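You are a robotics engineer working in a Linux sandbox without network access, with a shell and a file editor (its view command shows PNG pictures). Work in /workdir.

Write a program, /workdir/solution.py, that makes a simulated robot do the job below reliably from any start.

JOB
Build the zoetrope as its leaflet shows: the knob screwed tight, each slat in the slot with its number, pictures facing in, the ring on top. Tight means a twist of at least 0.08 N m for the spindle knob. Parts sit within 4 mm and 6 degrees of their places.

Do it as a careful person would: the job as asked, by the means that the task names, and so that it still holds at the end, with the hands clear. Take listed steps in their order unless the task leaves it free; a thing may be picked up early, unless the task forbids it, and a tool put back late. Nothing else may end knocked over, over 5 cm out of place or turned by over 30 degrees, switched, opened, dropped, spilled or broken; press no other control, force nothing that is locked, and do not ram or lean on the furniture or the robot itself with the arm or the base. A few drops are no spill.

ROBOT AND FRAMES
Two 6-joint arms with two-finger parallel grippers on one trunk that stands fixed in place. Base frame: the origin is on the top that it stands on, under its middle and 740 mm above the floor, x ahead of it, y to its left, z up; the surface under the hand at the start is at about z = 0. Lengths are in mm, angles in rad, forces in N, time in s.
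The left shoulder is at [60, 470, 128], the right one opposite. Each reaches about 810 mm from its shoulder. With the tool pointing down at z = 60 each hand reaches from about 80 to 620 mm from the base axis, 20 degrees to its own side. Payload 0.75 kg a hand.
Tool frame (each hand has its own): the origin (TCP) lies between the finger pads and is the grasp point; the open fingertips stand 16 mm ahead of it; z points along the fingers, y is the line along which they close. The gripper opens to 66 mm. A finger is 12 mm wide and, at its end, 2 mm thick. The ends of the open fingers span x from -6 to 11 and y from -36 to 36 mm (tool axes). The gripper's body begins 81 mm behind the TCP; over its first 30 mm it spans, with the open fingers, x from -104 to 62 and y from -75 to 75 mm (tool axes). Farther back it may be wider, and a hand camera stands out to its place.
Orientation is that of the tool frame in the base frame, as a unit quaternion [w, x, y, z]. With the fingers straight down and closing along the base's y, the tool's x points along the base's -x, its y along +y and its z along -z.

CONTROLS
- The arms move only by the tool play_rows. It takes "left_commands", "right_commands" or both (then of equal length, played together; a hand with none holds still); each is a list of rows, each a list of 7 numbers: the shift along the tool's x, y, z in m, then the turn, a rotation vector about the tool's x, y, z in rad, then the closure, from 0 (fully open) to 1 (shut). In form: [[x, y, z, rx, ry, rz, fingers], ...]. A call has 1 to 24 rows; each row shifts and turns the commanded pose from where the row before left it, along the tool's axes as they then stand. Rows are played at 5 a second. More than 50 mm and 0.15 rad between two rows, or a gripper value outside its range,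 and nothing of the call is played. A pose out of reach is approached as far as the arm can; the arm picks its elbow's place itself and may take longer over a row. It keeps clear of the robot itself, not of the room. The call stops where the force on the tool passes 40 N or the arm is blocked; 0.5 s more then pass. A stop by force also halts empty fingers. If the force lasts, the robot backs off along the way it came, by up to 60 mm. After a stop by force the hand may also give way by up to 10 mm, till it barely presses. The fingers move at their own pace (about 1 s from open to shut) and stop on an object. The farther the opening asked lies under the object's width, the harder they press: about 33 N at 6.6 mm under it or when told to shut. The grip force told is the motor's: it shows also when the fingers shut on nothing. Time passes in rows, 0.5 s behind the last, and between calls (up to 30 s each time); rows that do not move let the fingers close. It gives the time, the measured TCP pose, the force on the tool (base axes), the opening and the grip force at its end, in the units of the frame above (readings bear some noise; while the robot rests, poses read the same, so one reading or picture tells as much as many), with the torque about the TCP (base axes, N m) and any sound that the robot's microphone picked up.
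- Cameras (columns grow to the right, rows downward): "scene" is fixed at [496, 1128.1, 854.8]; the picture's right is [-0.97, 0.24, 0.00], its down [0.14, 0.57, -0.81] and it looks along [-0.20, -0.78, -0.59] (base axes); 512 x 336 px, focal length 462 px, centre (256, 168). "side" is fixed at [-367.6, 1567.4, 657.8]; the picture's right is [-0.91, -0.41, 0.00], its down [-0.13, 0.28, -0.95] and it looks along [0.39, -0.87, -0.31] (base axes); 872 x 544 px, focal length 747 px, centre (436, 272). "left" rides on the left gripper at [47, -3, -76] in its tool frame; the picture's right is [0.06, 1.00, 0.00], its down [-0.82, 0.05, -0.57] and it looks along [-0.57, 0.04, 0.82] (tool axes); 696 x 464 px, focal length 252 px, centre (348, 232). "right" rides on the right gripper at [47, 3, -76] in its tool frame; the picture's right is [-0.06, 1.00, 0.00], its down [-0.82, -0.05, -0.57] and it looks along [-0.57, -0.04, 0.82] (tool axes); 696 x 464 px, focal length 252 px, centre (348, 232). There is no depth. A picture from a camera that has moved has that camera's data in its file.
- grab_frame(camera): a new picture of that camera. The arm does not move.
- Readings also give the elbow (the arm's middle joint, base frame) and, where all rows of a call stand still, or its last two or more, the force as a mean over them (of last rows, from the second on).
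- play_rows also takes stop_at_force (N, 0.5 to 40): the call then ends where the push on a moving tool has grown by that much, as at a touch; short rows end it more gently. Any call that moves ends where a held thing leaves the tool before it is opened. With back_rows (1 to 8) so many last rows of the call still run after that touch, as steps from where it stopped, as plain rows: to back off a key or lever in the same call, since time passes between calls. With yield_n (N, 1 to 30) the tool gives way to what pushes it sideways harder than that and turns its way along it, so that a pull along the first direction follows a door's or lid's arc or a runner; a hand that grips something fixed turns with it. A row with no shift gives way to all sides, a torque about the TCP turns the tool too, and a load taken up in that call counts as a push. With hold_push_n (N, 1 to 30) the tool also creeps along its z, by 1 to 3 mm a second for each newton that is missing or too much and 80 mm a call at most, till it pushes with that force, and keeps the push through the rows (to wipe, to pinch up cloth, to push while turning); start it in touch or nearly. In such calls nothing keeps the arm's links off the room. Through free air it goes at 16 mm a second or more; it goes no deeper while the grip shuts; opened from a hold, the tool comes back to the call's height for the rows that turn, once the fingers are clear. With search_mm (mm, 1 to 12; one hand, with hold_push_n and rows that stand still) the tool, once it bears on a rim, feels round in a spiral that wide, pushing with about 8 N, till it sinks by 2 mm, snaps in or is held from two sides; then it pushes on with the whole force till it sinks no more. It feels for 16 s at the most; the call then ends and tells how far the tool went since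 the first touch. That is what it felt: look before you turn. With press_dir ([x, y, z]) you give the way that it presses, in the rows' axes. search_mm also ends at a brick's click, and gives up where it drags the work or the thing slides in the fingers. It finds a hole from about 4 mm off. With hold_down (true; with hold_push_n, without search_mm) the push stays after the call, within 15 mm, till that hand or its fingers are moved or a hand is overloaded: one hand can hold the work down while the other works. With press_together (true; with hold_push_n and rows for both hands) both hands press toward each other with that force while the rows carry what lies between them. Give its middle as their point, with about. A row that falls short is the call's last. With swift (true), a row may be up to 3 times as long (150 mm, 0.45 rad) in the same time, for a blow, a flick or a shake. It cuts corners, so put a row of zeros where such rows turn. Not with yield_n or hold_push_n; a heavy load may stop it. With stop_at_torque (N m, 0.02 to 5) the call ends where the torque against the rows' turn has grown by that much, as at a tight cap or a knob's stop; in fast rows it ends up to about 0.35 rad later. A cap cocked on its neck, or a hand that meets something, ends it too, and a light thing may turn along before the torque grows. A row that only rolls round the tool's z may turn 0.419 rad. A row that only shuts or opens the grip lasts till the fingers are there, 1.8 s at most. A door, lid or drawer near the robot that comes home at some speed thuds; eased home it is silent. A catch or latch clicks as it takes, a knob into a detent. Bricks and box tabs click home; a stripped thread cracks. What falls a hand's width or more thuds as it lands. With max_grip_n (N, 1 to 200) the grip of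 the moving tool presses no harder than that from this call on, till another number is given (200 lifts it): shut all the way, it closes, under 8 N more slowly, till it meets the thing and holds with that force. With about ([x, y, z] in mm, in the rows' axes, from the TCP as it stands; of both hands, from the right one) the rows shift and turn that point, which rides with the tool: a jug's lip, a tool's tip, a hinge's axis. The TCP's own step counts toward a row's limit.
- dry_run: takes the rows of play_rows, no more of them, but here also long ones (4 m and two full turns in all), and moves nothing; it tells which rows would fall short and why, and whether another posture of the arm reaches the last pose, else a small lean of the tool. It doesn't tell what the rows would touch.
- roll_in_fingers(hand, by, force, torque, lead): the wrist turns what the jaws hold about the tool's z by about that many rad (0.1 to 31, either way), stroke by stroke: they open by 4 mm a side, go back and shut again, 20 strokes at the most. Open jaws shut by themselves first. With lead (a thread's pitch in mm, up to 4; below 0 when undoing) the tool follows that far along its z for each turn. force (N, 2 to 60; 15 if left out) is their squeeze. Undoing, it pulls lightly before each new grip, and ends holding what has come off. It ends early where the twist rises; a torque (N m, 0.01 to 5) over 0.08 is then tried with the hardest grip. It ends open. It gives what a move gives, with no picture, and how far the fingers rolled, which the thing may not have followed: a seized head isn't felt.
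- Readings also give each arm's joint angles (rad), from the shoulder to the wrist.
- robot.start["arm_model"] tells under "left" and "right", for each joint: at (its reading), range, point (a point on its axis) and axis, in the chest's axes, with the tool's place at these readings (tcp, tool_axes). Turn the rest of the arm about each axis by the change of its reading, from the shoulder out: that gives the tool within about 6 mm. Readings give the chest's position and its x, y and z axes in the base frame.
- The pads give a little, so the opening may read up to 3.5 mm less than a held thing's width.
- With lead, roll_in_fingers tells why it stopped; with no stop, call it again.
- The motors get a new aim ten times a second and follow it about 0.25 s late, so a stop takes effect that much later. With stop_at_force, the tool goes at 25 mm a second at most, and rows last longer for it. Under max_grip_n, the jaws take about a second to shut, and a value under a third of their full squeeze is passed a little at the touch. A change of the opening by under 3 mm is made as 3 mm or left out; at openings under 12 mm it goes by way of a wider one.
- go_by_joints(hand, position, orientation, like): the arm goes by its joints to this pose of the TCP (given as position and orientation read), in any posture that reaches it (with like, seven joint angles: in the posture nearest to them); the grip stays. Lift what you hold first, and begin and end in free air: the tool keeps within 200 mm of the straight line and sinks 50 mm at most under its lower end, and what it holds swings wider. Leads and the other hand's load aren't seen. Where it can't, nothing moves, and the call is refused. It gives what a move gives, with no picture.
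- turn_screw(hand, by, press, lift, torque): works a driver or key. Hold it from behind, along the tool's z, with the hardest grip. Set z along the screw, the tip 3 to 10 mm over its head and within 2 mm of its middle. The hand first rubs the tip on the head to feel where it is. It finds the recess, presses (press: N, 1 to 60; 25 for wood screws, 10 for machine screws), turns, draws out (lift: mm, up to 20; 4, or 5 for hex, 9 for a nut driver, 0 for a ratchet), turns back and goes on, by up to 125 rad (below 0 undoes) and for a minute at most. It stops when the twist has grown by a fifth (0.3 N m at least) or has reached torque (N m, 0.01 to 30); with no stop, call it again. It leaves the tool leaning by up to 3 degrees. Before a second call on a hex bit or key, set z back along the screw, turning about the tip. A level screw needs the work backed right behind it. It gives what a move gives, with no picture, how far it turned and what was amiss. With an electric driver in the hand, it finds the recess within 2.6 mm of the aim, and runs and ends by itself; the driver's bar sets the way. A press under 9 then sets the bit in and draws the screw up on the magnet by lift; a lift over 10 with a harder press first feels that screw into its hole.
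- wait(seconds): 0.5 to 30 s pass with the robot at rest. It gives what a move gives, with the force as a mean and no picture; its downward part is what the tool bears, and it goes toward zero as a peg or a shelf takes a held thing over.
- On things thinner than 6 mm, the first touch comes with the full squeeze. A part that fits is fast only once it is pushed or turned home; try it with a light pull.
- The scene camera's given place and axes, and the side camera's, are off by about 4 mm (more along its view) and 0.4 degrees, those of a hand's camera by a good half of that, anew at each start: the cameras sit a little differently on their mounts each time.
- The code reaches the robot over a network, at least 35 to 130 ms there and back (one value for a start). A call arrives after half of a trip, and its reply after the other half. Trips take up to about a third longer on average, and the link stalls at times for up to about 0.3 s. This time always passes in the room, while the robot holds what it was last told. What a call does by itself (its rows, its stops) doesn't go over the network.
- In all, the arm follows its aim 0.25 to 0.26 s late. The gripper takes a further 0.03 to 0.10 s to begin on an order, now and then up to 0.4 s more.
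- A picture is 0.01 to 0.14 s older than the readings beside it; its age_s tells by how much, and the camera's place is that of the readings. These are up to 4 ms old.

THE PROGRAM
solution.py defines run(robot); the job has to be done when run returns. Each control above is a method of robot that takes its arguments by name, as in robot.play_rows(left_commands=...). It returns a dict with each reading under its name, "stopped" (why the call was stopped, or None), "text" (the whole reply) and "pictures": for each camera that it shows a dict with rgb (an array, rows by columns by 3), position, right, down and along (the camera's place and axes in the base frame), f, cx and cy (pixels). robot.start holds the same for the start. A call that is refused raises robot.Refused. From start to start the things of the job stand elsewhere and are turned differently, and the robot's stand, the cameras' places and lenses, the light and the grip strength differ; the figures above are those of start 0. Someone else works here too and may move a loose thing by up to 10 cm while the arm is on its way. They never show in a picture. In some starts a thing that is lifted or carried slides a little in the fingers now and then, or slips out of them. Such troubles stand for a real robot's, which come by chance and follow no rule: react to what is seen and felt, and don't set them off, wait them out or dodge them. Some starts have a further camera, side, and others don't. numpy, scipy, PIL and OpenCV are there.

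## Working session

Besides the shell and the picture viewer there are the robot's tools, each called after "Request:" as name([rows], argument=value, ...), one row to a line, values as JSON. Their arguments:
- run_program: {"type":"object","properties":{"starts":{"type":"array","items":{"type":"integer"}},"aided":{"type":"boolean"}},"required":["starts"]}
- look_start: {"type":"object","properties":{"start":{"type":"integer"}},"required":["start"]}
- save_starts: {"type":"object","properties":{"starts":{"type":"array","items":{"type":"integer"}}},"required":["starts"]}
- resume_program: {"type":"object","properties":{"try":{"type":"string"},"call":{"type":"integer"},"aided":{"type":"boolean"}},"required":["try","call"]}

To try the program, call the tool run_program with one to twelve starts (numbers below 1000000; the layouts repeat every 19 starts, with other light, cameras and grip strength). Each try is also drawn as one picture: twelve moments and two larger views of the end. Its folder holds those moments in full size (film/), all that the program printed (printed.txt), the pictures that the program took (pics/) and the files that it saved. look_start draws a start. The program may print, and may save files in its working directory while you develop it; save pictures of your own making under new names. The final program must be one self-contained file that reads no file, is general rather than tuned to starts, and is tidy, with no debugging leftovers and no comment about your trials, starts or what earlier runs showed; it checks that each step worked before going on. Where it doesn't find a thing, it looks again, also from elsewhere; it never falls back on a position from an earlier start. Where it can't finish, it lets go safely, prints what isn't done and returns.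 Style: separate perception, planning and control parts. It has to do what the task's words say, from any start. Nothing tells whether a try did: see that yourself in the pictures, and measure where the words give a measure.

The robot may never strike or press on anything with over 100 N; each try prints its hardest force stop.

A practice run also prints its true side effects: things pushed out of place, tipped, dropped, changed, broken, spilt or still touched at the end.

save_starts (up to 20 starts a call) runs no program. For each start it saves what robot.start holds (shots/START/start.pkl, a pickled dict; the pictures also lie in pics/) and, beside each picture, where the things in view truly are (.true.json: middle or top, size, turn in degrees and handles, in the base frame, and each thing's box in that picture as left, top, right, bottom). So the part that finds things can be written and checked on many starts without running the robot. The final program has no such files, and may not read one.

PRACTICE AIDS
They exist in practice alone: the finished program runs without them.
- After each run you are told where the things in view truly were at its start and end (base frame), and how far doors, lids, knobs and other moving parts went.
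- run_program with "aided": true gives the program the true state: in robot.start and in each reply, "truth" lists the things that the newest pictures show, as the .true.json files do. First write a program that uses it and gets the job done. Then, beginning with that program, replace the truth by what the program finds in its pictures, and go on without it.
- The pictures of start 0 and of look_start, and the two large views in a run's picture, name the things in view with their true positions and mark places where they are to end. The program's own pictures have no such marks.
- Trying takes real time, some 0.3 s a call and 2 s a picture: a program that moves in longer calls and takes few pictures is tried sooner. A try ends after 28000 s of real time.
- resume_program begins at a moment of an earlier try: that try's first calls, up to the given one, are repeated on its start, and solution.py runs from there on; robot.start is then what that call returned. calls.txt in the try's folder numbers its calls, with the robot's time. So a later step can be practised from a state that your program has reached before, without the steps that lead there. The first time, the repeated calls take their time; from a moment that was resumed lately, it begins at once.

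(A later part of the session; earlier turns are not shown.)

```bash
cd /workdir && cat src/10_geometry.py src/20_edges.py src/25_shapes.py
```

```text
"""Builds the zoetrope: bearing, disc, spacer and knob on the spindle, twelve slats, then the ring.

Lengths are in mm and angles in rad. A pose is a 4 x 4 matrix in the base frame. A twist is a
turn about a pose's own origin (three numbers, base axes) followed by a shift (three numbers).
"""
import itertools
import math
from collections import namedtuple

import cv2
import numpy as np
from scipy.spatial.transform import Rotation

# ======================================================================================
# Geometry
# ======================================================================================

DEG = math.pi / 180
X, Y, Z = np.eye(3)
SIDES = ("left", "right")


def turn(vector):
    """Rotation matrix of a rotation vector."""
    return cv2.Rodrigues(np.array(vector, float))[0]


def turn_of(matrix):
    """Rotation vector of a rotation matrix."""
    return Rotation.from_matrix(matrix).as_rotvec()


def unit(vector):
    vector = np.asarray(vector, float)
    return vector / np.maximum(np.linalg.norm(vector, axis=-1, keepdims=True), 1e-12)


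def length(vector):
    return float(np.linalg.norm(vector))


def wrapped(angle, period=2 * math.pi):
    return (angle + period / 2) % period - period / 2


def heading(vector):
    return math.atan2(vector[1], vector[0])


def toward(angle):
    return np.array([math.cos(angle), math.sin(angle), 0.0])


def pose(position=(0, 0, 0), axes=None):
    result = np.eye(4)
    result[:3, 3] = position
    if axes is not None:
        result[:3, :3] = axes
    return result


def inverse(frame):
    return pose(-frame[:3, :3].T @ frame[:3, 3], frame[:3, :3].T)


def carry(frame, points):
    """Points given in a frame, expressed in the frame's parent."""
    return np.asarray(points, float) @ frame[:3, :3].T + frame[:3, 3]


def shifted(frame, shift):
    return pose(frame[:3, 3] + shift, frame[:3, :3])


def twisted(frame, twist):
    return pose(frame[:3, 3] + twist[3:], turn(twist[:3]) @ frame[:3, :3])


def twist_between(first, second):
    return np.r_[turn_of(second[:3, :3] @ first[:3, :3].T), second[:3, 3] - first[:3, 3]]


def turned_about(point, vector):
    """The motion that turns everything about a point."""
    axes = turn(vector)
    return pose(point - axes @ point, axes)


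def turn_onto(first, second):
    """The least rotation that takes one direction onto another."""
    axis = np.cross(first, second)
    return turn(unit(axis) * math.atan2(length(axis), float(np.dot(first, second))))


def tilt_of(frame):
    return math.acos(min(1.0, max(-1.0, frame[2, 2])))


def cross_matrix(v):
    return np.array([[0, -v[2], v[1]], [v[2], 0, -v[0]], [-v[1], v[0], 0]])


def tool_axes(yaw, lean=0.0, bank=0.0):
    """Fingers down with the camera looking toward the heading yaw; lean swings the fingers that way."""
    return turn(yaw * Z) @ turn(-lean * Y) @ turn(bank * X) @ np.diag([-1.0, 1.0, -1.0])


def spread(turns, shifts):
    """Covariance of a twist from its standard deviations."""
    return np.diag(np.r_[np.broadcast_to(turns, 3), np.broadcast_to(shifts, 3)] ** 2)


class Chain:
    """An arm's six joints, taken from the robot's own model, and the errors that it may have."""

    USED = [0, 1, 3, 4, 5, 6]
    # Joint zeros, sag under gravity, tilts of the axes, shifts of the links, the camera's mount.
    ERRORS = np.r_[np.array([0.8, 0.8, 0.8, 2, 2, 2]) * DEG, np.full(6, 0.25 * DEG), np.full(18, 0.25 * DEG),
                   np.full(3, 2.0), np.full(15, 0.8), np.full(3, 0.25 * DEG), np.full(3, 2.5)]
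    MOUNT = slice(48, 54)

    def __init__(self, model, chest):
        at = np.array(model["at"])[self.USED]
        self.limits = np.array(model["range"])[self.USED]
        self.points = carry(chest, np.array(model["point"])[self.USED])
        self.axes = unit(np.array(model["axis"])[self.USED]) @ chest[:3, :3].T
        self.home = chest @ pose(model["tcp"], Rotation.from_matrix(np.array(model["tool_axes"]).T).as_matrix())
        self.home, self.points, self.axes, _ = self.walk(-at)
        self.shoulder = self.points[1]
        upper = self.points[2] - self.shoulder
        self.upper, self.kink = length(upper), math.atan2(upper[0], upper[2])
        self.fore = length(self.points[4] - self.points[2])
        self.hand = length(self.home[:3, 3] - self.points[4])

    def walk(self, joints, errors=None):
        """The tool's pose, and each joint's point, axis and link rotation."""
        frame, points, axes, links = np.eye(4), [], [], []
        for j in range(6):
            links.append(frame[:3, :3])
            if errors is not None:
                slip = turned_about(self.points[j], errors[12 + 3 * j:15 + 3 * j])
                frame = frame @ shifted(slip, errors[30 + 3 * j:33 + 3 * j])
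            points.append(carry(frame, self.points[j]))
            axes.append(frame[:3, :3] @ self.axes[j])
            frame = frame @ turned_about(self.points[j], self.axes[j] * joints[j])
        return frame @ self.home, np.array(points), np.array(axes), links

    def forward(self, joints):
        return self.walk(joints)[0]

    def jacobian(self, joints, point):
        """Twist at a point per unit of each joint."""
        _, points, axes, _ = self.walk(joints)
        return np.r_[axes.T, np.cross(axes, point - points).T]

    def distortion(self, joints, errors):
        """The motion from the tool's read pose to its true one, and its twist (at the origin) per error."""
        ideal, points, axes, _ = self.walk(joints)
        lever = np.cross(points - ideal[:3, 3], axes)[:, 2] / np.array([500, 500, 500, 200, 200, 200])
        real, points, axes, links = self.walk(joints + errors[:6] + errors[6:12] * lever, errors)
        screws = np.r_[axes.T, np.cross(points, axes).T]
        tilts = [np.r_[link, cross_matrix(point) @ link] for link, point in zip(links, points)]
        shifts = [np.r_[np.zeros((3, 3)), link] for link in links]
        return real @ inverse(ideal), np.hstack([screws, screws * lever] + tilts + shifts + [np.zeros((6, 6))])

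    def solve(self, tool, margin=0.0):
        """Joint angles for a pose with the elbow up, or None where a joint is within margin of its end."""
        wrist = tool[:3, 3] - self.hand * tool[:3, 2] - self.shoulder
        cosine = (wrist @ wrist - self.upper ** 2 - self.fore ** 2) / (2 * self.upper * self.fore)
        if abs(cosine) > 1 or math.acos(cosine) < 2 * margin:
            return None
        bend, yaw = math.acos(cosine), heading(wrist)
        lift = math.atan2(math.hypot(*wrist[:2]), wrist[2]) - self.kink
        lift -= math.atan2(self.fore * math.sin(bend), self.upper + self.fore * cosine)
        rest = (turn(yaw * Z) @ turn((lift + bend + self.kink) * Y)).T @ tool[:3, :3] @ self.home[:3, :3].T
        joints = np.array([yaw, lift, bend + self.kink, math.atan2(rest[1, 2], rest[0, 2]),
                           math.acos(min(1.0, rest[2, 2])), math.atan2(rest[2, 1], -rest[2, 0])])
        joints[[0, 3, 5]] *= np.sign(self.axes[[0, 3, 5], 2])
        if (joints < self.limits[:, 0] + margin).any() or (joints > self.limits[:, 1] - margin).any():
            return None
        return joints


# ======================================================================================
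# Perception: pictures, and fitting a part's outline to their edges
# ======================================================================================

CAMERA = {"left": pose((47.05, -3, -76), turn((-0.4905, -0.4618, 1.4590))),
          "right": pose((47.05, 3, -76), turn((-0.4688, -0.4971, 1.5748)))}

# Colour weights whose sum rises across an edge, from the inside of a thing to its outside.
ANY_STEP = np.zeros(3)
OUT_OF_DARK = np.full(3, 1 / 3)
OUT_OF_GREEN = np.array([1.0, -0.5, 0.0])
OUT_OF_RED = np.array([-0.25, 0.7, 0.0])
OUT_OF_BRASS = np.array([0.0, -0.25, 0.8])
OUT_OF_WHITE = np.array([0.0, -0.2, -0.6])

Outline = namedtuple("Outline", "points tangents outward contrast weight")
Fit = namedtuple("Fit", "pose information gradient share count")


def edge(points, tangents, outward, contrast, weight=1.0, keep=slice(None)):
    count = len(points)
    parts = [np.broadcast_to(part, (count, 3)) for part in (points, tangents, outward, contrast)]
    return Outline(*(part[keep] for part in parts + [np.full(count, weight)]))


def line_edge(first, second, outward, contrast, count, weight=1.0, inset=0.12):
    first, second = np.asarray(first, float), np.asarray(second, float)
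    points = first + np.linspace(inset, 1 - inset, count)[:, None] * (second - first)
    return edge(points, unit(second - first), outward, contrast, weight)


def rim(count):
    angles = np.arange(count) * 2 * math.pi / count
    return np.c_[np.cos(angles), np.sin(angles), np.zeros(count)]


def circle_edge(radius, height, contrast, count, weight=1.0, eye=None, half=0):
    """A circle round the z axis; half is 1 for the part whose wall faces the eye and -1 for the rest."""
    radial = rim(count)
    keep = half * (radial @ eye - radius) > 0.08 * length(eye[:2]) if half else slice(None)
    return edge(radial * radius + height * Z, np.cross(Z, radial), radial, contrast, weight, keep)


def flank_edges(radius, low, high, contrast, count, eye, weight=1.0):
    """The two lines along which a cylinder's wall turns away from the eye."""
    if length(eye[:2]) < 2 * radius:
        return []
    swing = math.acos(radius / length(eye[:2]))
    radials = [toward(heading(eye) + sign * swing) for sign in (1, -1)]
    return [line_edge(radius * r + low * Z, radius * r + high * Z, r, contrast, count, weight) for r in radials]


def joined(edges):
    return Outline(*(np.concatenate(parts) for parts in zip(*edges)))


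def placed(outline, frame):
    axes = frame[:3, :3].T
    return outline._replace(points=carry(frame, outline.points), tangents=outline.tangents @ axes,
                            outward=outline.outward @ axes)


class View:
    """One picture with its camera's pose, and a mask of what is known to be hidden in it."""

    def __init__(self, picture, camera):
        self.rgb = picture["rgb"].astype(np.float32)
        self.focal = picture["f"]
        self.centre = np.array([picture["cx"], picture["cy"]]) - 0.5
        self.camera = camera
        self.hidden = np.zeros(self.rgb.shape[:2], np.uint8)

    @property
    def eye(self):
        return self.camera[:3, 3]

    def project(self, points):
        local = (np.asarray(points, float) - self.eye) @ self.camera[:3, :3]
        return local[..., :2] / np.maximum(local[..., 2:], 1.0) * self.focal + self.centre

    def rays(self, pixels):
        flat = (np.asarray(pixels, float) - self.centre) / self.focal
        return np.concatenate([flat, np.ones(flat.shape[:-1] + (1,))], -1) @ self.camera[:3, :3].T

    def at_height(self, pixels, height):
        rays = self.rays(pixels)
        return self.eye + rays * (height - self.eye[2]) / np.minimum(rays[..., 2:], -1e-3)

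    def sample(self, pixels, image=None):
        pixels = np.asarray(pixels, np.float32)
        return cv2.remap(self.rgb if image is None else image, pixels[..., 0], pixels[..., 1], cv2.INTER_CUBIC,
                         borderMode=cv2.BORDER_REPLICATE)

    def shows(self, pixels, border=4):
        rows, columns = self.hidden.shape
        inside = ((pixels > border) & (pixels < (columns - 1 - border, rows - 1 - border))).all(-1)
        spots = np.clip(np.round(pixels), 0, (columns - 1, rows - 1)).astype(int)
        return inside & (self.hidden[spots[..., 1], spots[..., 0]] == 0)

    def hide(self, points, border=2):
        """Marks the picture of a convex body as hidden."""
        hull = cv2.convexHull(np.round(np.clip(self.project(points), -3000, 3000)).astype(np.int32))
        cv2.fillConvexPoly(self.hidden, hull, 1)
        if border:
            cv2.polylines(self.hidden, [hull], True, 1, 2 * border)

    def steps(self, pixels, normals, contrast, reach):
        """How far along its normal the best edge lies from each pixel, and how strong it is."""
        offsets = np.arange(-reach - 1.0, reach + 1.01, 0.5)
        profile = self.sample(pixels[:, None] + offsets[None, :, None] * normals[:, None])
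        change, offsets = profile[:, 2:] - profile[:, :-2], offsets[1:-1]
        strength = np.where(contrast.any(1)[:, None], np.einsum("nsc,nc->ns", change, contrast),
                            np.linalg.norm(change, axis=2) / 2)
        before, peak, after = strength[:, :-2], strength[:, 1:-1], strength[:, 2:]
        nearness = np.exp(-0.5 * (offsets[1:-1] / reach) ** 2)
        score = np.where((peak >= before) & (peak >= after), peak, 0)
        best = np.arange(len(pixels)), (score * nearness).argmax(1)
        bend = np.minimum(before[best] - 2 * peak[best] + after[best], -1e-6)
        return offsets[1:-1][best[1]] + np.clip(0.25 * (before[best] - after[best]) / bend, -0.5, 0.5), score[best]


def edge_terms(view, outline, origin, reach, floor=5.0):
    """For a placed outline: each visible point's gap to the picture's edge, its slope by a twist, its weight."""
    outline = Outline(*(part[view.shows(view.project(outline.points))] for part in outline))
    if not len(outline.points):
        return np.zeros(0), np.zeros((0, 6)), np.zeros(0)
    pixels = view.project(outline.points)
    along = unit(view.project(outline.points + 0.1 * outline.tangents) - pixels)
    normals = np.c_[-along[:, 1], along[:, 0]]
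    normals *= np.where(((view.project(outline.points + 0.1 * outline.outward) - pixels) * normals).sum(1) < 0,
                        -1, 1)[:, None]
    gaps, strength = view.steps(pixels, normals, outline.contrast, reach)
    by_shift = np.stack([((view.project(outline.points + 0.01 * axis) - pixels) * normals).sum(1) * 100
                         for axis in (X, Y, Z)], 1)
    slopes = np.c_[np.cross(outline.points - origin, by_shift), by_shift]
    return gaps, slopes, outline.weight * np.clip(strength / floor - 1, 0, 1)


def fit_outline(views, shape, start, covariance, reaches=(3, 2, 1.5, 1.5), guess=None):
    """The pose near start at which shape(eye) lies best on the edges in the views."""
    prior, current = np.linalg.inv(covariance), start if guess is None else guess
    for reach in reaches:
        terms = [edge_terms(view, placed(shape(carry(inverse(current), view.eye)), current), current[:3, 3], reach)
                 for view in views]
        gaps, slopes, weights = (np.concatenate(parts) for parts in zip(*terms))
        away, step = twist_between(start, current), np.zeros(6)
        for scale in (reach, reach / 2, reach / 3, reach / 4):
            robust = weights / (1 + ((gaps - slopes @ step) / scale) ** 2) ** 2 / max(0.45, reach / 5) ** 2
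            information = slopes.T @ (slopes * robust[:, None])
            step = np.linalg.solve(information + prior, slopes.T @ (robust * gaps) - prior @ away)
        current = twisted(current, step)
    misfit = gaps - slopes @ step
    good = int(((np.abs(misfit) < 0.8) & (weights > 0)).sum())
    return Fit(current, information, slopes.T @ (robust * misfit), good / max(len(gaps), 1), good)


def fit_points(view, points, pixels, start, covariance):
    """The pose near start at which a thing's points show at these pixels."""
    prior, current = np.linalg.inv(covariance), start
    for scale in (100, 30, 10, 3, 2, 2):
        world = carry(current, points)
        seen = view.project(world)
        by_shift = np.stack([(view.project(world + 0.01 * axis) - seen) * 100 for axis in (X, Y, Z)], 2)
        slopes = np.concatenate([np.cross((world - current[:3, 3])[:, None], by_shift), by_shift], 2).reshape(-1, 6)
        weights = np.repeat(1 / (1 + ((pixels - seen) ** 2).sum(1) / scale ** 2), 2)
        pull = slopes.T @ (weights * (pixels - seen).ravel()) - prior @ twist_between(start, current)
        current = twisted(current, np.linalg.solve(slopes.T @ (slopes * weights[:, None]) + prior, pull))
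    return current


def blobs(mask, least, most=10 ** 6):
    """The pixels (column, row) of each connected patch of a mask."""
    count, labels, stats, _ = cv2.connectedComponentsWithStats(mask.astype(np.uint8))
    for label in range(1, count):
        left, top, width, height, area = stats[label]
        if least <= area <= most:
            yield np.argwhere(labels[top:top + height, left:left + width] == label)[:, ::-1] + (left, top)


# ======================================================================================
# Perception: the parts and their outlines, each in its own frame (z up its axis from its underside)
# ======================================================================================

FOOT_RADIUS, FOOT_RIM, COLLAR_RADIUS, COLLAR_TOP = 61.6, 9.7, 12.4, 36.0
SPINDLE_RADIUS, SPINDLE_TOP = 3.87, 95.0
DISC_RADIUS, RIM_INNER, RIM_TOP, HUB_RADIUS, HUB_TOP, BORE = 78.0, 60.15, 16.0, 11.85, 26.0, 4.3
SLOT_RADIUS, SLOT_LENGTH, SLOT_WIDTH = 68.15, 30.8, 3.5
FINGER_TIP, PAD_MIDDLE, FULL_GAP = 16.0, 3.5, 66.0


def finger_outline(gap):
    edges = []
    for mirror in (np.array([1, 1, 1]), np.array([1, -1, 1])):
        for first, second, outward, count in (((12.9, 10.8, -4), (9, 1.6, 16), (1, 0.3, 0.3), 12),
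                                              ((9, 0, 16), (-0.96, 0, 16), (0, -1, 0.3), 8),
                                              ((-0.96, 0, 16), (-7.87, 1.8, -4), (-0.3, -1, 0), 12)):
            ends = [(np.array(end) + Y * gap / 2) * mirror for end in (first, second)]
            edges.append(line_edge(*ends, np.array(outward) * mirror, OUT_OF_DARK, count, inset=0.15))
    return joined(edges)


def finger_hulls(gap):
    """Two convex bodies for each finger that together cover its picture."""
    tip = [(9, 0, 16), (9, 1.6, 16), (-1, 0, 16), (-20, 4, -40), (20, 4, -40), (20, 27, -40), (-20, 27, -40)]
    root = [(24, 2, -42), (24, 30, -42), (-20, 2, -42), (20, 2, -66), (20, 30, -66), (-20, 2, -66)]
    return [(np.array(body) + Y * gap / 2) * (1, sign, 1) for sign in (1, -1) for body in (tip, root)]


def foot_base_outline(eye):
    return joined([circle_edge(FOOT_RADIUS, 0, OUT_OF_GREEN, 120, 0.5, eye, 1),
                   circle_edge(FOOT_RADIUS, FOOT_RIM, OUT_OF_GREEN, 120, 1.0, eye, -1)])


def spindle_outline(eye, bare_from):
    return joined(flank_edges(SPINDLE_RADIUS, bare_from + 3, SPINDLE_TOP - 8, ANY_STEP, 14, eye, 0.5)
                  + [circle_edge(SPINDLE_RADIUS - 1, SPINDLE_TOP, ANY_STEP, 12, 0.2, eye, -1)])


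def foot_outline(eye):
    return joined([foot_base_outline(eye), spindle_outline(eye, COLLAR_TOP),
                   circle_edge(COLLAR_RADIUS, COLLAR_TOP, ANY_STEP, 32, 0.7, eye, 1)])


def slot_frame(number):
    """A slot's mouth in the disc's frame (slot 12 lies along x): x outward, z up."""
    angle = -number * math.pi / 6
    return pose(SLOT_RADIUS * toward(angle) + RIM_TOP * Z, turn(angle * Z))


def slot_outline(number):
    half_x, half_y = X * SLOT_WIDTH / 2, Y * SLOT_LENGTH / 2
    edges = [line_edge(s * half_x - half_y, s * half_x + half_y, s * X, OUT_OF_DARK, 6) for s in (1, -1)]
    edges += [line_edge(s * half_y - half_x, s * half_y + half_x, s * Y, OUT_OF_DARK, 2, inset=0.4) for s in (1, -1)]
    return placed(joined(edges), slot_frame(number))


SLOT_OUTLINES = {number: slot_outline(number) for number in range(1, 13)}


def disc_outline(eye, slots=range(1, 13), bare_hub=True):
    edges = [SLOT_OUTLINES[number] for number in slots]
    edges += [circle_edge(DISC_RADIUS, RIM_TOP, ANY_STEP, 96, 0.3), circle_edge(RIM_INNER, RIM_TOP, ANY_STEP, 72, 0.3)]
    if bare_hub:
        edges += [circle_edge(BORE, HUB_TOP, OUT_OF_DARK, 16), circle_edge(HUB_RADIUS, HUB_TOP, ANY_STEP, 24, 0.5)]
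    return joined(edges)


def tube_outline(eye, radius, height, bore, contrast):
    """A short cylinder seen from anywhere, with a bore unless that is 0."""
    radial = rim(48)
    wall = (radial @ eye - radius) / length(eye)
    edges = flank_edges(radius, 0, height, contrast, 5, eye)
    for level, normal in ((0, -Z), (height, Z)):
        face = (eye - level * Z) @ normal > 0
        circle = (radial * radius + level * Z, np.cross(Z, radial))
        if face:
            edges.append(edge(*circle, radial, contrast, 1.0, wall < -0.03))
            edges.append(edge(*circle, radial, ANY_STEP, 0.5, wall > 0.15))
            if bore:
                edges.append(circle_edge(bore, level, OUT_OF_DARK, 16))
        else:
            edges.append(edge(*circle, normal, contrast, 0.5, wall > 0.1))
    return joined(edges)


SLAT_THICKNESS, SLAT_WIDTH, SLAT_HEIGHT = 3.0, 30.0, 85.0


def slat_outline(eye, low=0.0, high=SLAT_HEIGHT):
    """The silhouette of a slat between two heights; its picture faces along -x."""
    half = np.array([SLAT_THICKNESS, SLAT_WIDTH, SLAT_HEIGHT]) / 2
    eye, edges = eye - half[2] * Z, []
    for along, (first, second) in enumerate(((1, 2), (0, 2), (0, 1))):
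        for one, other in itertools.product((-1, 1), repeat=2):
            if (one * eye[first] > half[first]) != (other * eye[second] > half[second]):
                outward = one * np.eye(3)[first] + other * np.eye(3)[second]
                middle, reach = outward * half + half[2] * Z, np.eye(3)[along] * half
                edges.append(line_edge(middle - reach, middle + reach, outward, OUT_OF_DARK, (3, 10, 24)[along],
                                       inset=(0.3, 0.08, 0.02)[along]))
    outline = joined(edges)
    return Outline(*(part[np.abs(outline.points[:, 2] - (low + high) / 2) < (high - low) / 2 + 0.01] for part in outline))
```

```bash
cd /workdir && cat src/30_find.py src/40_filter.py src/60_arm.py
```

```text
# ======================================================================================
# Perception: finding the parts in a picture
# ======================================================================================

def colours(rgb):
    """Hue in degrees, saturation and value."""
    return np.moveaxis(cv2.cvtColor(np.clip(rgb, 0, 255).astype(np.float32) / 255, cv2.COLOR_RGB2HSV), -1, 0)


def slot_marks(view, height):
    """Dark dashes of a slot's size: their middles, their crosswise directions and their pixels."""
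    grey = cv2.GaussianBlur(view.rgb.mean(2), (0, 0), 0.7)
    ground = cv2.morphologyEx(grey, cv2.MORPH_CLOSE, np.ones((17, 17), np.uint8))
    marks = []
    for pixels in blobs((grey < 0.55 * ground) & (ground > 70) & (view.hidden == 0), 12, 2500):
        flat = view.at_height(pixels, height)[:, :2]
        variances, directions = np.linalg.eigh(np.cov(flat.T))
        width, span = np.sqrt(12 * np.abs(variances))
        if 22 < span < 40 and width < 8:
            marks.append((flat.mean(0), directions[:, 0], pixels.mean(0)))
    return marks


def spot_disc(view, height):
    """A rough pose of the disc, up to a twelfth of a turn, with its slots' middles and their pixels."""
    marks = slot_marks(view, height + RIM_TOP)
    if len(marks) < 5:
        return None
    votes = np.array([middle + sign * SLOT_RADIUS * across for middle, across, _ in marks for sign in (1, -1)])
    near = np.linalg.norm(votes[:, None] - votes[None], axis=2) < 18
    agreed = np.nonzero(near[near.sum(1).argmax()])[0]
    if len(agreed) < 5:
        return None
    centre = votes[agreed].mean(0)
    angles = np.array([heading(marks[vote // 2][0] - centre) for vote in agreed])
    yaw = np.angle(np.exp(12j * angles).mean()) / 12
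    points = np.array([slot_frame(-round((angle - yaw) / (30 * DEG)))[:3, 3] for angle in angles])
    return pose((*centre, height), turn(yaw * Z)), points, np.array([marks[vote // 2][2] for vote in agreed])


# ======================================================================================
# Perception: calibrating the arms against the things that their cameras see
# ======================================================================================

class Calibration:
    """A Kalman filter over both arms' errors and the poses of the landmarks (the foot and the disc)."""

    PICTURE_NOISE = spread(0.06 * DEG, 0.15)

    def __init__(self, chains):
        self.chains = chains
        size = len(Chain.ERRORS)
        self.block = {"left": slice(0, size), "right": slice(size, 2 * size),
                      "foot": slice(2 * size, 2 * size + 6), "disc": slice(2 * size + 6, 2 * size + 12)}
        self.errors = {side: np.zeros(size) for side in SIDES}
        self.landmarks = {}
        self.covariance = np.diag(np.r_[Chain.ERRORS, Chain.ERRORS, np.ones(12)] ** 2)

    def mount(self, side):
        """The camera's pose in its tool's frame."""
        return twisted(CAMERA[side], self.errors[side][Chain.MOUNT])

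    def true_tool(self, side, joints, read):
        return self.chains[side].distortion(joints, self.errors[side])[0] @ read

    def joints_for(self, side, tool, margin=0.0):
        """The joint readings at which the tool truly is at this pose, or None."""
        chain, read = self.chains[side], tool
        for _ in range(3):
            joints = chain.solve(read)
            if joints is None:
                return None
            read = inverse(chain.distortion(joints, self.errors[side])[0]) @ tool
        return chain.solve(read, margin)

    def refresh(self, view):
        """Gives a hand's view the poses that follow from the present estimate."""
        view.tool = self.true_tool(view.side, view.joints, view.read)
        view.camera = view.tool @ self.mount(view.side)
        return view

    def set_landmark(self, name, frame, covariance):
        block = self.block[name]
        self.landmarks[name] = frame
        self.covariance[block, :] = self.covariance[:, block] = 0
        self.covariance[block, block] = covariance

    def loosen(self, name, covariance):
        self.covariance[self.block[name], self.block[name]] += covariance

    def sensitivity(self, view, point, name=None):
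        """How the apparent pose of a thing at this point changes with the state, and the picture's own noise."""
        def moved_to_point(origin):
            return np.block([[np.eye(3), np.zeros((3, 3))], [cross_matrix(origin - point), np.eye(3)]])

        arm = moved_to_point(np.zeros(3)) @ self.chains[view.side].distortion(view.joints, self.errors[view.side])[1]
        from_eye = moved_to_point(view.eye)
        arm[:, Chain.MOUNT] = from_eye @ np.kron(np.eye(2), view.tool[:3, :3])
        slopes = np.zeros((6, len(self.covariance)))
        slopes[:, self.block[view.side]] = -arm
        if name:
            slopes[:, self.block[name]] = np.eye(6)
        return slopes, from_eye @ self.PICTURE_NOISE @ from_eye.T

    def doubt(self, view, point, name=None):
        """Covariance of the pose at which a thing appears in a view."""
        slopes, noise = self.sensitivity(view, point, name)
        return slopes @ self.covariance @ slopes.T + noise

    def observe(self, view, name, fit):
        """Learns from a landmark's fit. False where it disagrees too much with what is known."""
        slopes, noise = self.sensitivity(view, fit.pose[:3, 3], name)
        noise = noise + 0.002 * slopes @ self.covariance @ slopes.T
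        return self.update(fit, twist_between(self.landmarks[name], fit.pose), slopes, noise)

    def observe_fingers(self, side, fit):
        """Learns the mount from a fit of the fingers, made in the tool's frame."""
        slopes = np.zeros((6, len(self.covariance)))
        slopes[:, self.block[side]][:, Chain.MOUNT] = -np.block(
            [[np.eye(3), np.zeros((3, 3))], [cross_matrix(self.mount(side)[:3, 3]), np.eye(3)]])
        return self.update(fit, twist_between(np.eye(4), fit.pose), slopes, spread(1 * DEG, 0.3))

    def update(self, fit, surprise, slopes, noise):
        values, vectors = np.linalg.eigh(fit.information)
        known = values > 1e-6
        root = (vectors[:, known] * np.sqrt(values[known])).T
        surprise = root @ surprise + vectors[:, known].T @ fit.gradient / np.sqrt(values[known])
        slopes = root @ slopes
        variance = slopes @ self.covariance @ slopes.T + root @ noise @ root.T + np.eye(len(root))
        self.misfit = float(surprise @ np.linalg.solve(variance, surprise))
        if self.misfit > 60:
            return False
        gain = np.linalg.solve(variance * max(1.0, self.misfit / 15), slopes @ self.covariance).T
        change = gain @ surprise
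        self.covariance = self.covariance - gain @ slopes @ self.covariance
        self.covariance = (self.covariance + self.covariance.T) / 2
        for side in SIDES:
            self.errors[side] = self.errors[side] + change[self.block[side]]
        for name, frame in self.landmarks.items():
            self.landmarks[name] = twisted(frame, change[self.block[name]])
        return True


# ======================================================================================
# Control: one arm
# ======================================================================================

class Trouble(Exception):
    """A step that did not work."""


class Arm:
    """Moves one hand through true poses, making up for its joints' friction and errors."""

    SLACK = np.array([3, 10, 7, 3, 3, 3]) / 1000    # a joint stops this far short of its aim,
    SAG = np.array([0, 8, 0, 0, 0, 0]) / 1000       # and gravity adds this
    JITTER = np.array([2, 2.5, 2.5, 2, 2, 2]) / 1000
    SUBSETS = [np.array(bits) for bits in itertools.product((False, True), repeat=6)]

    def __init__(self, robot, side, calibration):
        self.robot, self.side, self.calibration = robot, side, calibration
        self.chain = calibration.chains[side]
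        self.closure = 0.0
        self.camera_offsets = []
        self.take(robot.start)
        self.aim = self.joints.copy()

    def take(self, reply):
        """Stores a reply's readings, with the joint angles refined by the tool's finer pose reading."""
        w, x, y, z = reply[self.side + "_orientation"]
        read = pose(reply[self.side + "_position"], Rotation.from_quat([x, y, z, w]).as_matrix())
        joints = np.array(reply[self.side + "_joint angles"])[Chain.USED]
        weights = np.repeat([1.0, 0.012], 3)
        slopes = np.r_[self.chain.jacobian(joints, read[:3, 3]) * weights[:, None], np.eye(6)]
        misfit = np.r_[twist_between(self.chain.forward(joints), read) * weights, np.zeros(6)]
        self.joints = joints + np.linalg.lstsq(slopes, misfit, rcond=None)[0]
        self.read = pose(read[:3, 3], self.chain.forward(self.joints)[:3, :3])
        self.gap = reply[self.side + "_finger_gap"]
        self.force = np.array(reply[self.side + "_contact_force"])
        return reply

    @property
    def tool(self):
        return self.calibration.true_tool(self.side, self.joints, self.read)

    def joints_for(self, tool, margin=0.03):
        joints = self.calibration.joints_for(self.side, tool, margin)
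        if joints is None:
            raise Trouble(f"the {self.side} hand cannot reach {np.round(tool[:3, 3])}")
        return joints

    def look(self):
        """A new picture from this hand, with the fingers masked."""
        picture = self.robot.grab_frame(camera=self.side)["pictures"][self.side]
        axes = np.array([picture["right"], picture["down"], picture["along"]]).T
        read = pose(picture["position"], Rotation.from_matrix(axes).as_matrix()) @ inverse(CAMERA[self.side])
        self.camera_offsets.append(read[:3, 3] - self.read[:3, 3])
        view = View(picture, None)
        view.side, view.joints, view.gap = self.side, self.joints, self.gap
        view.read = shifted(read, -np.median(self.camera_offsets, axis=0))
        self.calibration.refresh(view)
        for hull in finger_hulls(self.gap):
            view.hide(carry(view.tool, hull))
        return view

    def call(self, control, **arguments):
        """A control that leaves the commanded pose where the arm has got to."""
        reply = self.take(getattr(self.robot, control)(**arguments))
        self.aim = self.joints.copy()
        return reply

    def play(self, aims, **options):
        """Commands these joint angles, one row each. False where the arm was stopped."""
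        for first in range(0, len(aims), 24):
            poses = [self.chain.forward(aim) for aim in [self.aim, *aims[first:first + 24]]]
            steps = [inverse(before) @ after for before, after in zip(poses, poses[1:])]
            rows = [[*map(float, np.r_[step[:3, 3] / 1000, turn_of(step[:3, :3])]), self.closure] for step in steps]
            self.reply = self.take(self.robot.play_rows(**{self.side + "_commands": rows}, **options))
            if self.reply["stopped"]:
                self.aim = self.joints.copy()
                return False
            self.aim = np.array(aims[first:first + 24][-1])
        return True

    def paced(self, corners, speed):
        """Joint angles along a polyline, one for each row, easing in and out; speed is in mm a row."""
        fine = [corners[0]]
        for before, after in zip(corners, corners[1:]):
            count = 1 + int(np.abs(after - before).max() / 0.1)
            fine += [before + (after - before) * (i + 1) / count for i in range(count)]
        poses = [self.chain.forward(joints) for joints in fine]
        twists = [twist_between(before, after) for before, after in zip(poses, poses[1:])]
        rows = np.r_[0, np.cumsum([max(length(t[3:]) / speed, length(t[:3]) / min(0.11, speed / 150), 1e-6)
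                                   for t in twists])]
        ramp = [0.4, 0.7] if rows[-1] > 3 else []
        shares = np.cumsum(ramp + [1.0] * math.ceil(rows[-1] - 2 * sum(ramp)) + ramp[::-1])
        return np.array([np.interp(shares / shares[-1] * rows[-1], rows, joint) for joint in np.array(fine).T]).T

    def follow(self, corners, speed=35.0, free=True, **options):
        """Takes the joints through these readings; a move in free air also corrects the idea of the aim."""
        path = self.paced([self.joints, *corners], speed)
        way, aims = np.clip((self.aim + self.SAG - self.joints) / self.SLACK, -1, 1), []
        for before, after in zip([self.joints, *path], path):
            way = np.clip(way + (after - before) / 0.002, -1, 1)
            aims.append(after + way * self.SLACK - self.SAG)
        done = self.play(aims, **options)
        if done and free:
            self.aim = self.aim + 0.8 * (self.joints - path[-1])
        return done

    def glide(self, tool, speed=15.0, free=True, **options):
        """Moves the tool along a straight line."""
        start = self.tool
        twist = twist_between(start, tool)
        count = 1 + int(max(length(twist[3:]) / 15, length(twist[:3]) / 0.1))
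        corners = [self.joints_for(twisted(start, twist * (i + 1) / count)) for i in range(count)]
        return self.follow(corners, speed, free, **options)

    def nudge(self, change, rows=1, free=True, **options):
        """Moves some joints a little and lets the others rest."""
        wanted = self.joints + change
        start = self.joints + np.sign(change) * self.SLACK - self.SAG
        done = self.play([start + change * (i + 1) / rows for i in range(rows)], **options)
        if done and free:
            self.aim = self.aim + 0.5 * (self.joints - wanted) * (change != 0)
        return done

    def settle(self, tool, tolerance, point=(0, 0, 0), tries=8):
        """Corrects the pose with as few joints as will do. The tolerance is a twist at a point of the tool."""
        for attempt in range(tries + 1):
            now, wanted = self.tool @ pose(point), tool @ pose(point)
            error = twist_between(now, wanted) / tolerance
            if np.abs(error).max() < 1 or attempt == tries:
                return np.abs(error).max() < 1
            if length(wanted[:3, 3] - now[:3, 3]) > 15:
                self.glide(tool)
                continue
            slopes = self.chain.jacobian(self.joints, now[:3, 3]) / np.asarray(tolerance)[:, None]
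            options = []
            for subset in self.SUBSETS[1:]:
                change = np.zeros(6)
                change[subset] = np.linalg.lstsq(np.r_[slopes[:, subset], np.eye(subset.sum()) / 0.05],
                                                 np.r_[error, np.zeros(subset.sum())], rcond=None)[0]
                jitter = ((slopes * self.JITTER)[:, subset] ** 2).sum()
                options.append((length(error - slopes @ change) ** 2 + 0.15 * jitter, change))
            self.nudge(min(options, key=lambda option: option[0])[1])

    def set_gap(self, gap, **options):
        """Opens or shuts the fingers and waits for them."""
        self.closure = float(np.clip(1 - gap / FULL_GAP, 0, 1))
        self.play([self.aim] * 2, **options)
```

```bash
cd /workdir && cat dev/x0.py dev/spy.py dev/load.py dev/build.sh
```

```text
OUT = open('out.txt', 'w')
def say(*a): print(*a, file=OUT, flush=True)
U6 = np.array([57.3, 57.3, 57.3, 1, 1, 1])
def look_pose(side, P, axes, d, u=348, v=100):
    ray = CAMERA[side][:3, :3] @ unit([(u - 348) / 251.5, (v - 232) / 251.5, 1])
    return pose(np.array(P) - axes @ (CAMERA[side][:3, 3] + d * ray), axes)
def bearing_to(a, P): return heading(np.array(P) - a.chain.shoulder)
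def travel(a, T, z=230):
    def via(T):
        d = T[:3, 3] - a.chain.shoulder; r = min(length(d[:2]), 470)
        return a.joints_for(pose(a.chain.shoulder * (1, 1, 0) + r * toward(heading(d)) + max(z, T[2, 3]) * Z, T[:3, :3]))
    a.follow([via(a.tool), via(T), a.joints_for(T)])
def setup(robot):
    st = robot.start; C = Calibration({s: Chain(st['arm_model'][s], pose(st['chest position'])) for s in SIDES})
    A = {s: Arm(robot, s, C) for s in SIDES}
    for s in SIDES:
        f = fit_outline([View(st['pictures'][s], C.mount(s))], lambda e: finger_outline(66), np.eye(4), spread(.3 * DEG, 2.5), (10, 6, 3, 2, 1.5)); C.observe_fingers(s, f)
    return C, A
def see_disc(a, C, shape=disc_outline, blobs=True):
    v = a.look(); D = C.landmarks['disc']; cov = C.doubt(v, D[:3, 3], 'disc'); g = None
    s = spot_disc(v, D[2, 3]) if blobs else None
    if s is not None:
        R, p, px = s; k = round(wrapped(heading(D[:3, 0]) - heading(R[:3, 0])) / (30 * DEG))
        g = fit_points(v, p @ turn(k * 30 * DEG * Z), px, D, cov)
    f = fit_outline([v], shape, D, cov, guess=g); d = twist_between(D, f.pose); ok = C.observe(v, 'disc', f)
    say('disc', s is not None, d * U6, round(f.share, 2), ok, round(C.misfit)); return C.refresh(v)
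def see_foot(a, C, shape=foot_outline, v=None, reaches=(6, 4, 2, 1.5)):
    v = v or a.look(); F = C.landmarks['foot']; f = fit_outline([v], shape, F, C.doubt(v, F[:3, 3], 'foot'), reaches); d = twist_between(F, f.pose)
    ok = C.observe(v, 'foot', f); say('foot', d * U6, round(f.share, 2), f.count, ok, round(C.misfit)); return C.refresh(v)
def calibrate(a, C, looks=((0, 0, 260), (35, 15, 230), (-35, -10, 230))):
    for yaw, lean, d in looks:
        P = C.landmarks['disc'][:3, 3]
        T = look_pose(a.side, P, tool_axes(bearing_to(a, P) + yaw * DEG, lean * DEG), d, v=90)
        if C.joints_for(a.side, T, .05) is None: say('skip look'); continue
        a.follow([a.joints_for(T)]); see_disc(a, C)
def drop(a, depth, rows=3, free=False):
    r = length((a.tool[:3, 3] - a.chain.shoulder)[:2]); a.nudge(np.eye(6)[1] * depth / r, rows, free)
def above(a, T, depth):
    q = a.joints_for(T); q[1] -= depth / length((T[:3, 3] - a.chain.shoulder)[:2])
    return a.calibration.true_tool(a.side, q, a.chain.forward(q))
def tol(t, yaw, xy, z): return np.array([t * DEG, t * DEG, yaw * DEG, xy, xy, z])
def extra(r): return [l for l in r['text'].split('\n') if not l.startswith(('left_', 'right_', 'chest', 't:', 'stops so')) and 'joints allow' not in l]
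def state(robot): say([(k.split()[-1], t['centre'], t['yaw'], t['tilt']) for k, t in robot.truths.items() if 'slat' not in k])
def level(H, P, yaw, lean=0):
    Tl = pose((0, 0, 0), tool_axes(yaw, lean)); Tl[:3, :3] = turn_onto((Tl @ H)[:3, 2], Z) @ Tl[:3, :3]
    return shifted(Tl, P - (Tl @ H)[:3, 3])
def pick(a, shape, B, grasp_z, yaw, gap=50, cov=spread(.5 * DEG, (3, 3, 1))):
    def grasp(B): return pose(B[:3, 3] + grasp_z * Z, tool_axes(yaw)) @ pose((-PAD_MIDDLE, 0, 0))
    travel(a, shifted(grasp(B), 45 * Z)); a.set_gap(gap)
    v = a.look(); f = fit_outline([v], shape, B, cov, (12, 8, 5, 3, 2, 1.5)); say('pick', twist_between(B, f.pose) * U6, f.share, f.count); B = f.pose
    G = grasp(B); a.glide(shifted(G, 12 * Z)); a.settle(above(a, G, 12), tol(1.5, 3, .8, 2)); drop(a, 12, free=True); say('at grasp', twist_between(G, a.tool) * U6)
    a.set_gap(0); say('gap', a.gap, a.reply[a.side + '_finger_force']); return inverse(a.tool) @ B
def in_hand(a, shape, H):
    v = a.look(); f = fit_outline([v], shape, v.tool @ H, spread(1.5 * DEG, 1.5), (8, 5, 3, 2, 1.5)); say('in hand', twist_between(v.tool @ H, f.pose) * U6, round(f.share, 2), f.count)
    return inverse(v.tool) @ f.pose, v
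def refind_foot(a, C, top, big=2):
    P = C.landmarks['foot'][:3, 3] + 30 * Z; C.loosen('foot', spread(0, (big, big, 0)))
    travel(a, look_pose(a.side, P, tool_axes(bearing_to(a, P), 10 * DEG), 200, v=110), 160)
    see_foot(a, C, lambda e: joined([foot_base_outline(e), spindle_outline(e, top)]), None, (10, 6, 4, 2, 1.5))
def slat_in_hand(a, H, v=None):
    v = v or a.look(); T = v.tool @ H; g = v.tool[:3, 3] + 8 * v.tool[:3, 2] - T[:3, 3]
    M = np.block([[np.eye(3), np.zeros((3, 3))], [cross_matrix(g), np.eye(3)]]) @ np.kron(np.eye(2), v.tool[:3, :3])
    cov = M @ spread((.4 * DEG, 1 * DEG, .4 * DEG), (1, .5, .7)) @ M.T
    f = fit_outline([v], lambda e: slat_outline(e, 0, 66), T, cov, (5, 3, 2, 1.5)); H = inverse(v.tool) @ f.pose
    say('in hand', H[:3, 3], H[:3, 2] * 57, H[:3, 0] * 57, round(f.share, 2), f.count); return H, v


import pickle, traceback
np.set_printoptions(precision=2, suppress=True, linewidth=200)
LOG = []
RESUME = None
class Spy:
    def __init__(s, robot):
        s.robot = robot; s.start = robot.start; s.Refused = robot.Refused; s.tag = None; s.truths = {}; s.slats = []
        LOG.append(('start', {}, robot.start, None)); s.note(robot.start)
    def note(s, r):
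        for t in r.get('truth') or []: s.truths[t['name']] = t
        if r.get('truth'): s.seen = r['truth']
    def __getattr__(s, n):
        def f(**k):
            r = getattr(s.robot, n)(**k); LOG.append((n, k, r, s.tag)); s.note(r)
            if r.get('stopped') and 'say' in globals(): say('   stopped:', len(LOG) - 1, r['stopped'][:110])
            return r
        return f
def dump(): pickle.dump(LOG, open('log.pkl', 'wb'))
def keep(name, C, A, **more):
    pickle.dump(dict(C={k: v for k, v in C.__dict__.items() if k != 'chains'}, A={s: {k: v for k, v in a.__dict__.items() if k not in ('robot', 'calibration', 'chain')} for s, a in A.items()}, more=more, start=LOG[0][2]), open(name + '.pkl', 'wb'))
    say('KEPT', name, len(LOG) - 1)
def restore(robot, path):
    K = pickle.load(open('/workdir/runs/' + path + '.pkl', 'rb')); st = robot.start = K['start']; LOG[0] = ('start', {}, st, None)
    C = Calibration({s: Chain(st['arm_model'][s], pose(st['chest position'])) for s in SIDES}); A = {s: Arm(robot, s, C) for s in SIDES}
    C.__dict__.update(K['C'])
    for s in SIDES: A[s].__dict__.update(K['A'][s])
    return C, A, K['more']
def run(robot):
    robot = Spy(robot)
    try: go(robot)
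    except Exception: traceback.print_exc(file=__import__('sys').stdout)
    finally: dump()
import os, glob, pickle
os.environ['OMP_NUM_THREADS']='1'; os.environ['OPENBLAS_NUM_THREADS']='1'
for _f in sorted(glob.glob('/workdir/src/*.py')): exec(compile(open(_f).read(), _f, 'exec'))
np.set_printoptions(precision=2, suppress=True, linewidth=220)
def overlay(v, items, box=None, k=2, gamma=1):
    im = cv2.resize((255*(v.rgb/255)**gamma).astype(np.uint8), None, fx=k, fy=k, interpolation=cv2.INTER_CUBIC)
    for P, col in zip(items, [(0,255,255),(255,0,255),(0,0,255),(0,255,0)]*9):
        for p in v.project(P):
            if np.all(np.abs(p) < 5000): cv2.circle(im, (int((p[0] + .5) * k), int((p[1] + .5) * k)), 1, col, -1)
    if box is not None:
        x0,y0,x1,y1=[int(b) for b in box]; im=cv2.copyMakeBorder(im,400*k,400*k,400*k,400*k,cv2.BORDER_CONSTANT)[(y0+400)*k:(y1+400)*k, (x0+400)*k:(x1+400)*k]
    return im
def around(v,p,r): u=np.clip(v.project(p),-100,800).astype(int); return (u[0]-r,u[1]-r,u[0]+r,u[1]+r)
def sheet(ims, cols, out='/workdir/tmp/m.png', scale=1):
    h=max(i.shape[0] for i in ims); w=max(i.shape[1] for i in ims); M=np.zeros((h*((len(ims)+cols-1)//cols),w*cols,3),np.uint8)
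    for j,i in enumerate(ims): M[j//cols*h:j//cols*h+i.shape[0],j%cols*w:j%cols*w+i.shape[1]]=i
    if scale!=1: M=cv2.resize(M,None,fx=scale,fy=scale,interpolation=cv2.INTER_AREA)
    cv2.imwrite(out,M[...,::-1])
def pts(shape,T,v): return placed(shape(carry(inverse(T),v.eye)),T).points
def load_log(run): return pickle.load(open(f'/workdir/runs/{run}/log.pkl','rb'))
class Replay:
    def __init__(s,L): s.start=L[0][2]
    def grab_frame(s,**k): return s.next
def views_of(run):
    L=load_log(run); st=L[0][2]; C=Calibration({s:Chain(st['arm_model'][s],pose(st['chest position'])) for s in SIDES}); R=Replay(L); A={s:Arm(R,s,C) for s in SIDES}; V=[]; tr=st.get('truth')
    for i,(n,k,r,tag) in enumerate(L):
        if 'left_position' in r:
            for a in A.values(): a.take(r)
        if n=='grab_frame' and k['camera'] in SIDES:
            R.next=r; v=A[k['camera']].look(); v.truth=r.get('truth'); v.call=i; v.tag=tag; V.append(v)
    return st,C,V
#!/bin/bash
# usage: dev/build.sh [experiment files]  (none: the final program)
cd /workdir
if [ $# -eq 0 ]; then cat src/*.py > solution.py
else (cat src/*.py; echo; echo 'final_run = globals().get("run")'; cat dev/spy.py "$@") > solution.py; fi
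python -m py_compile solution.py && wc -l solution.py
```

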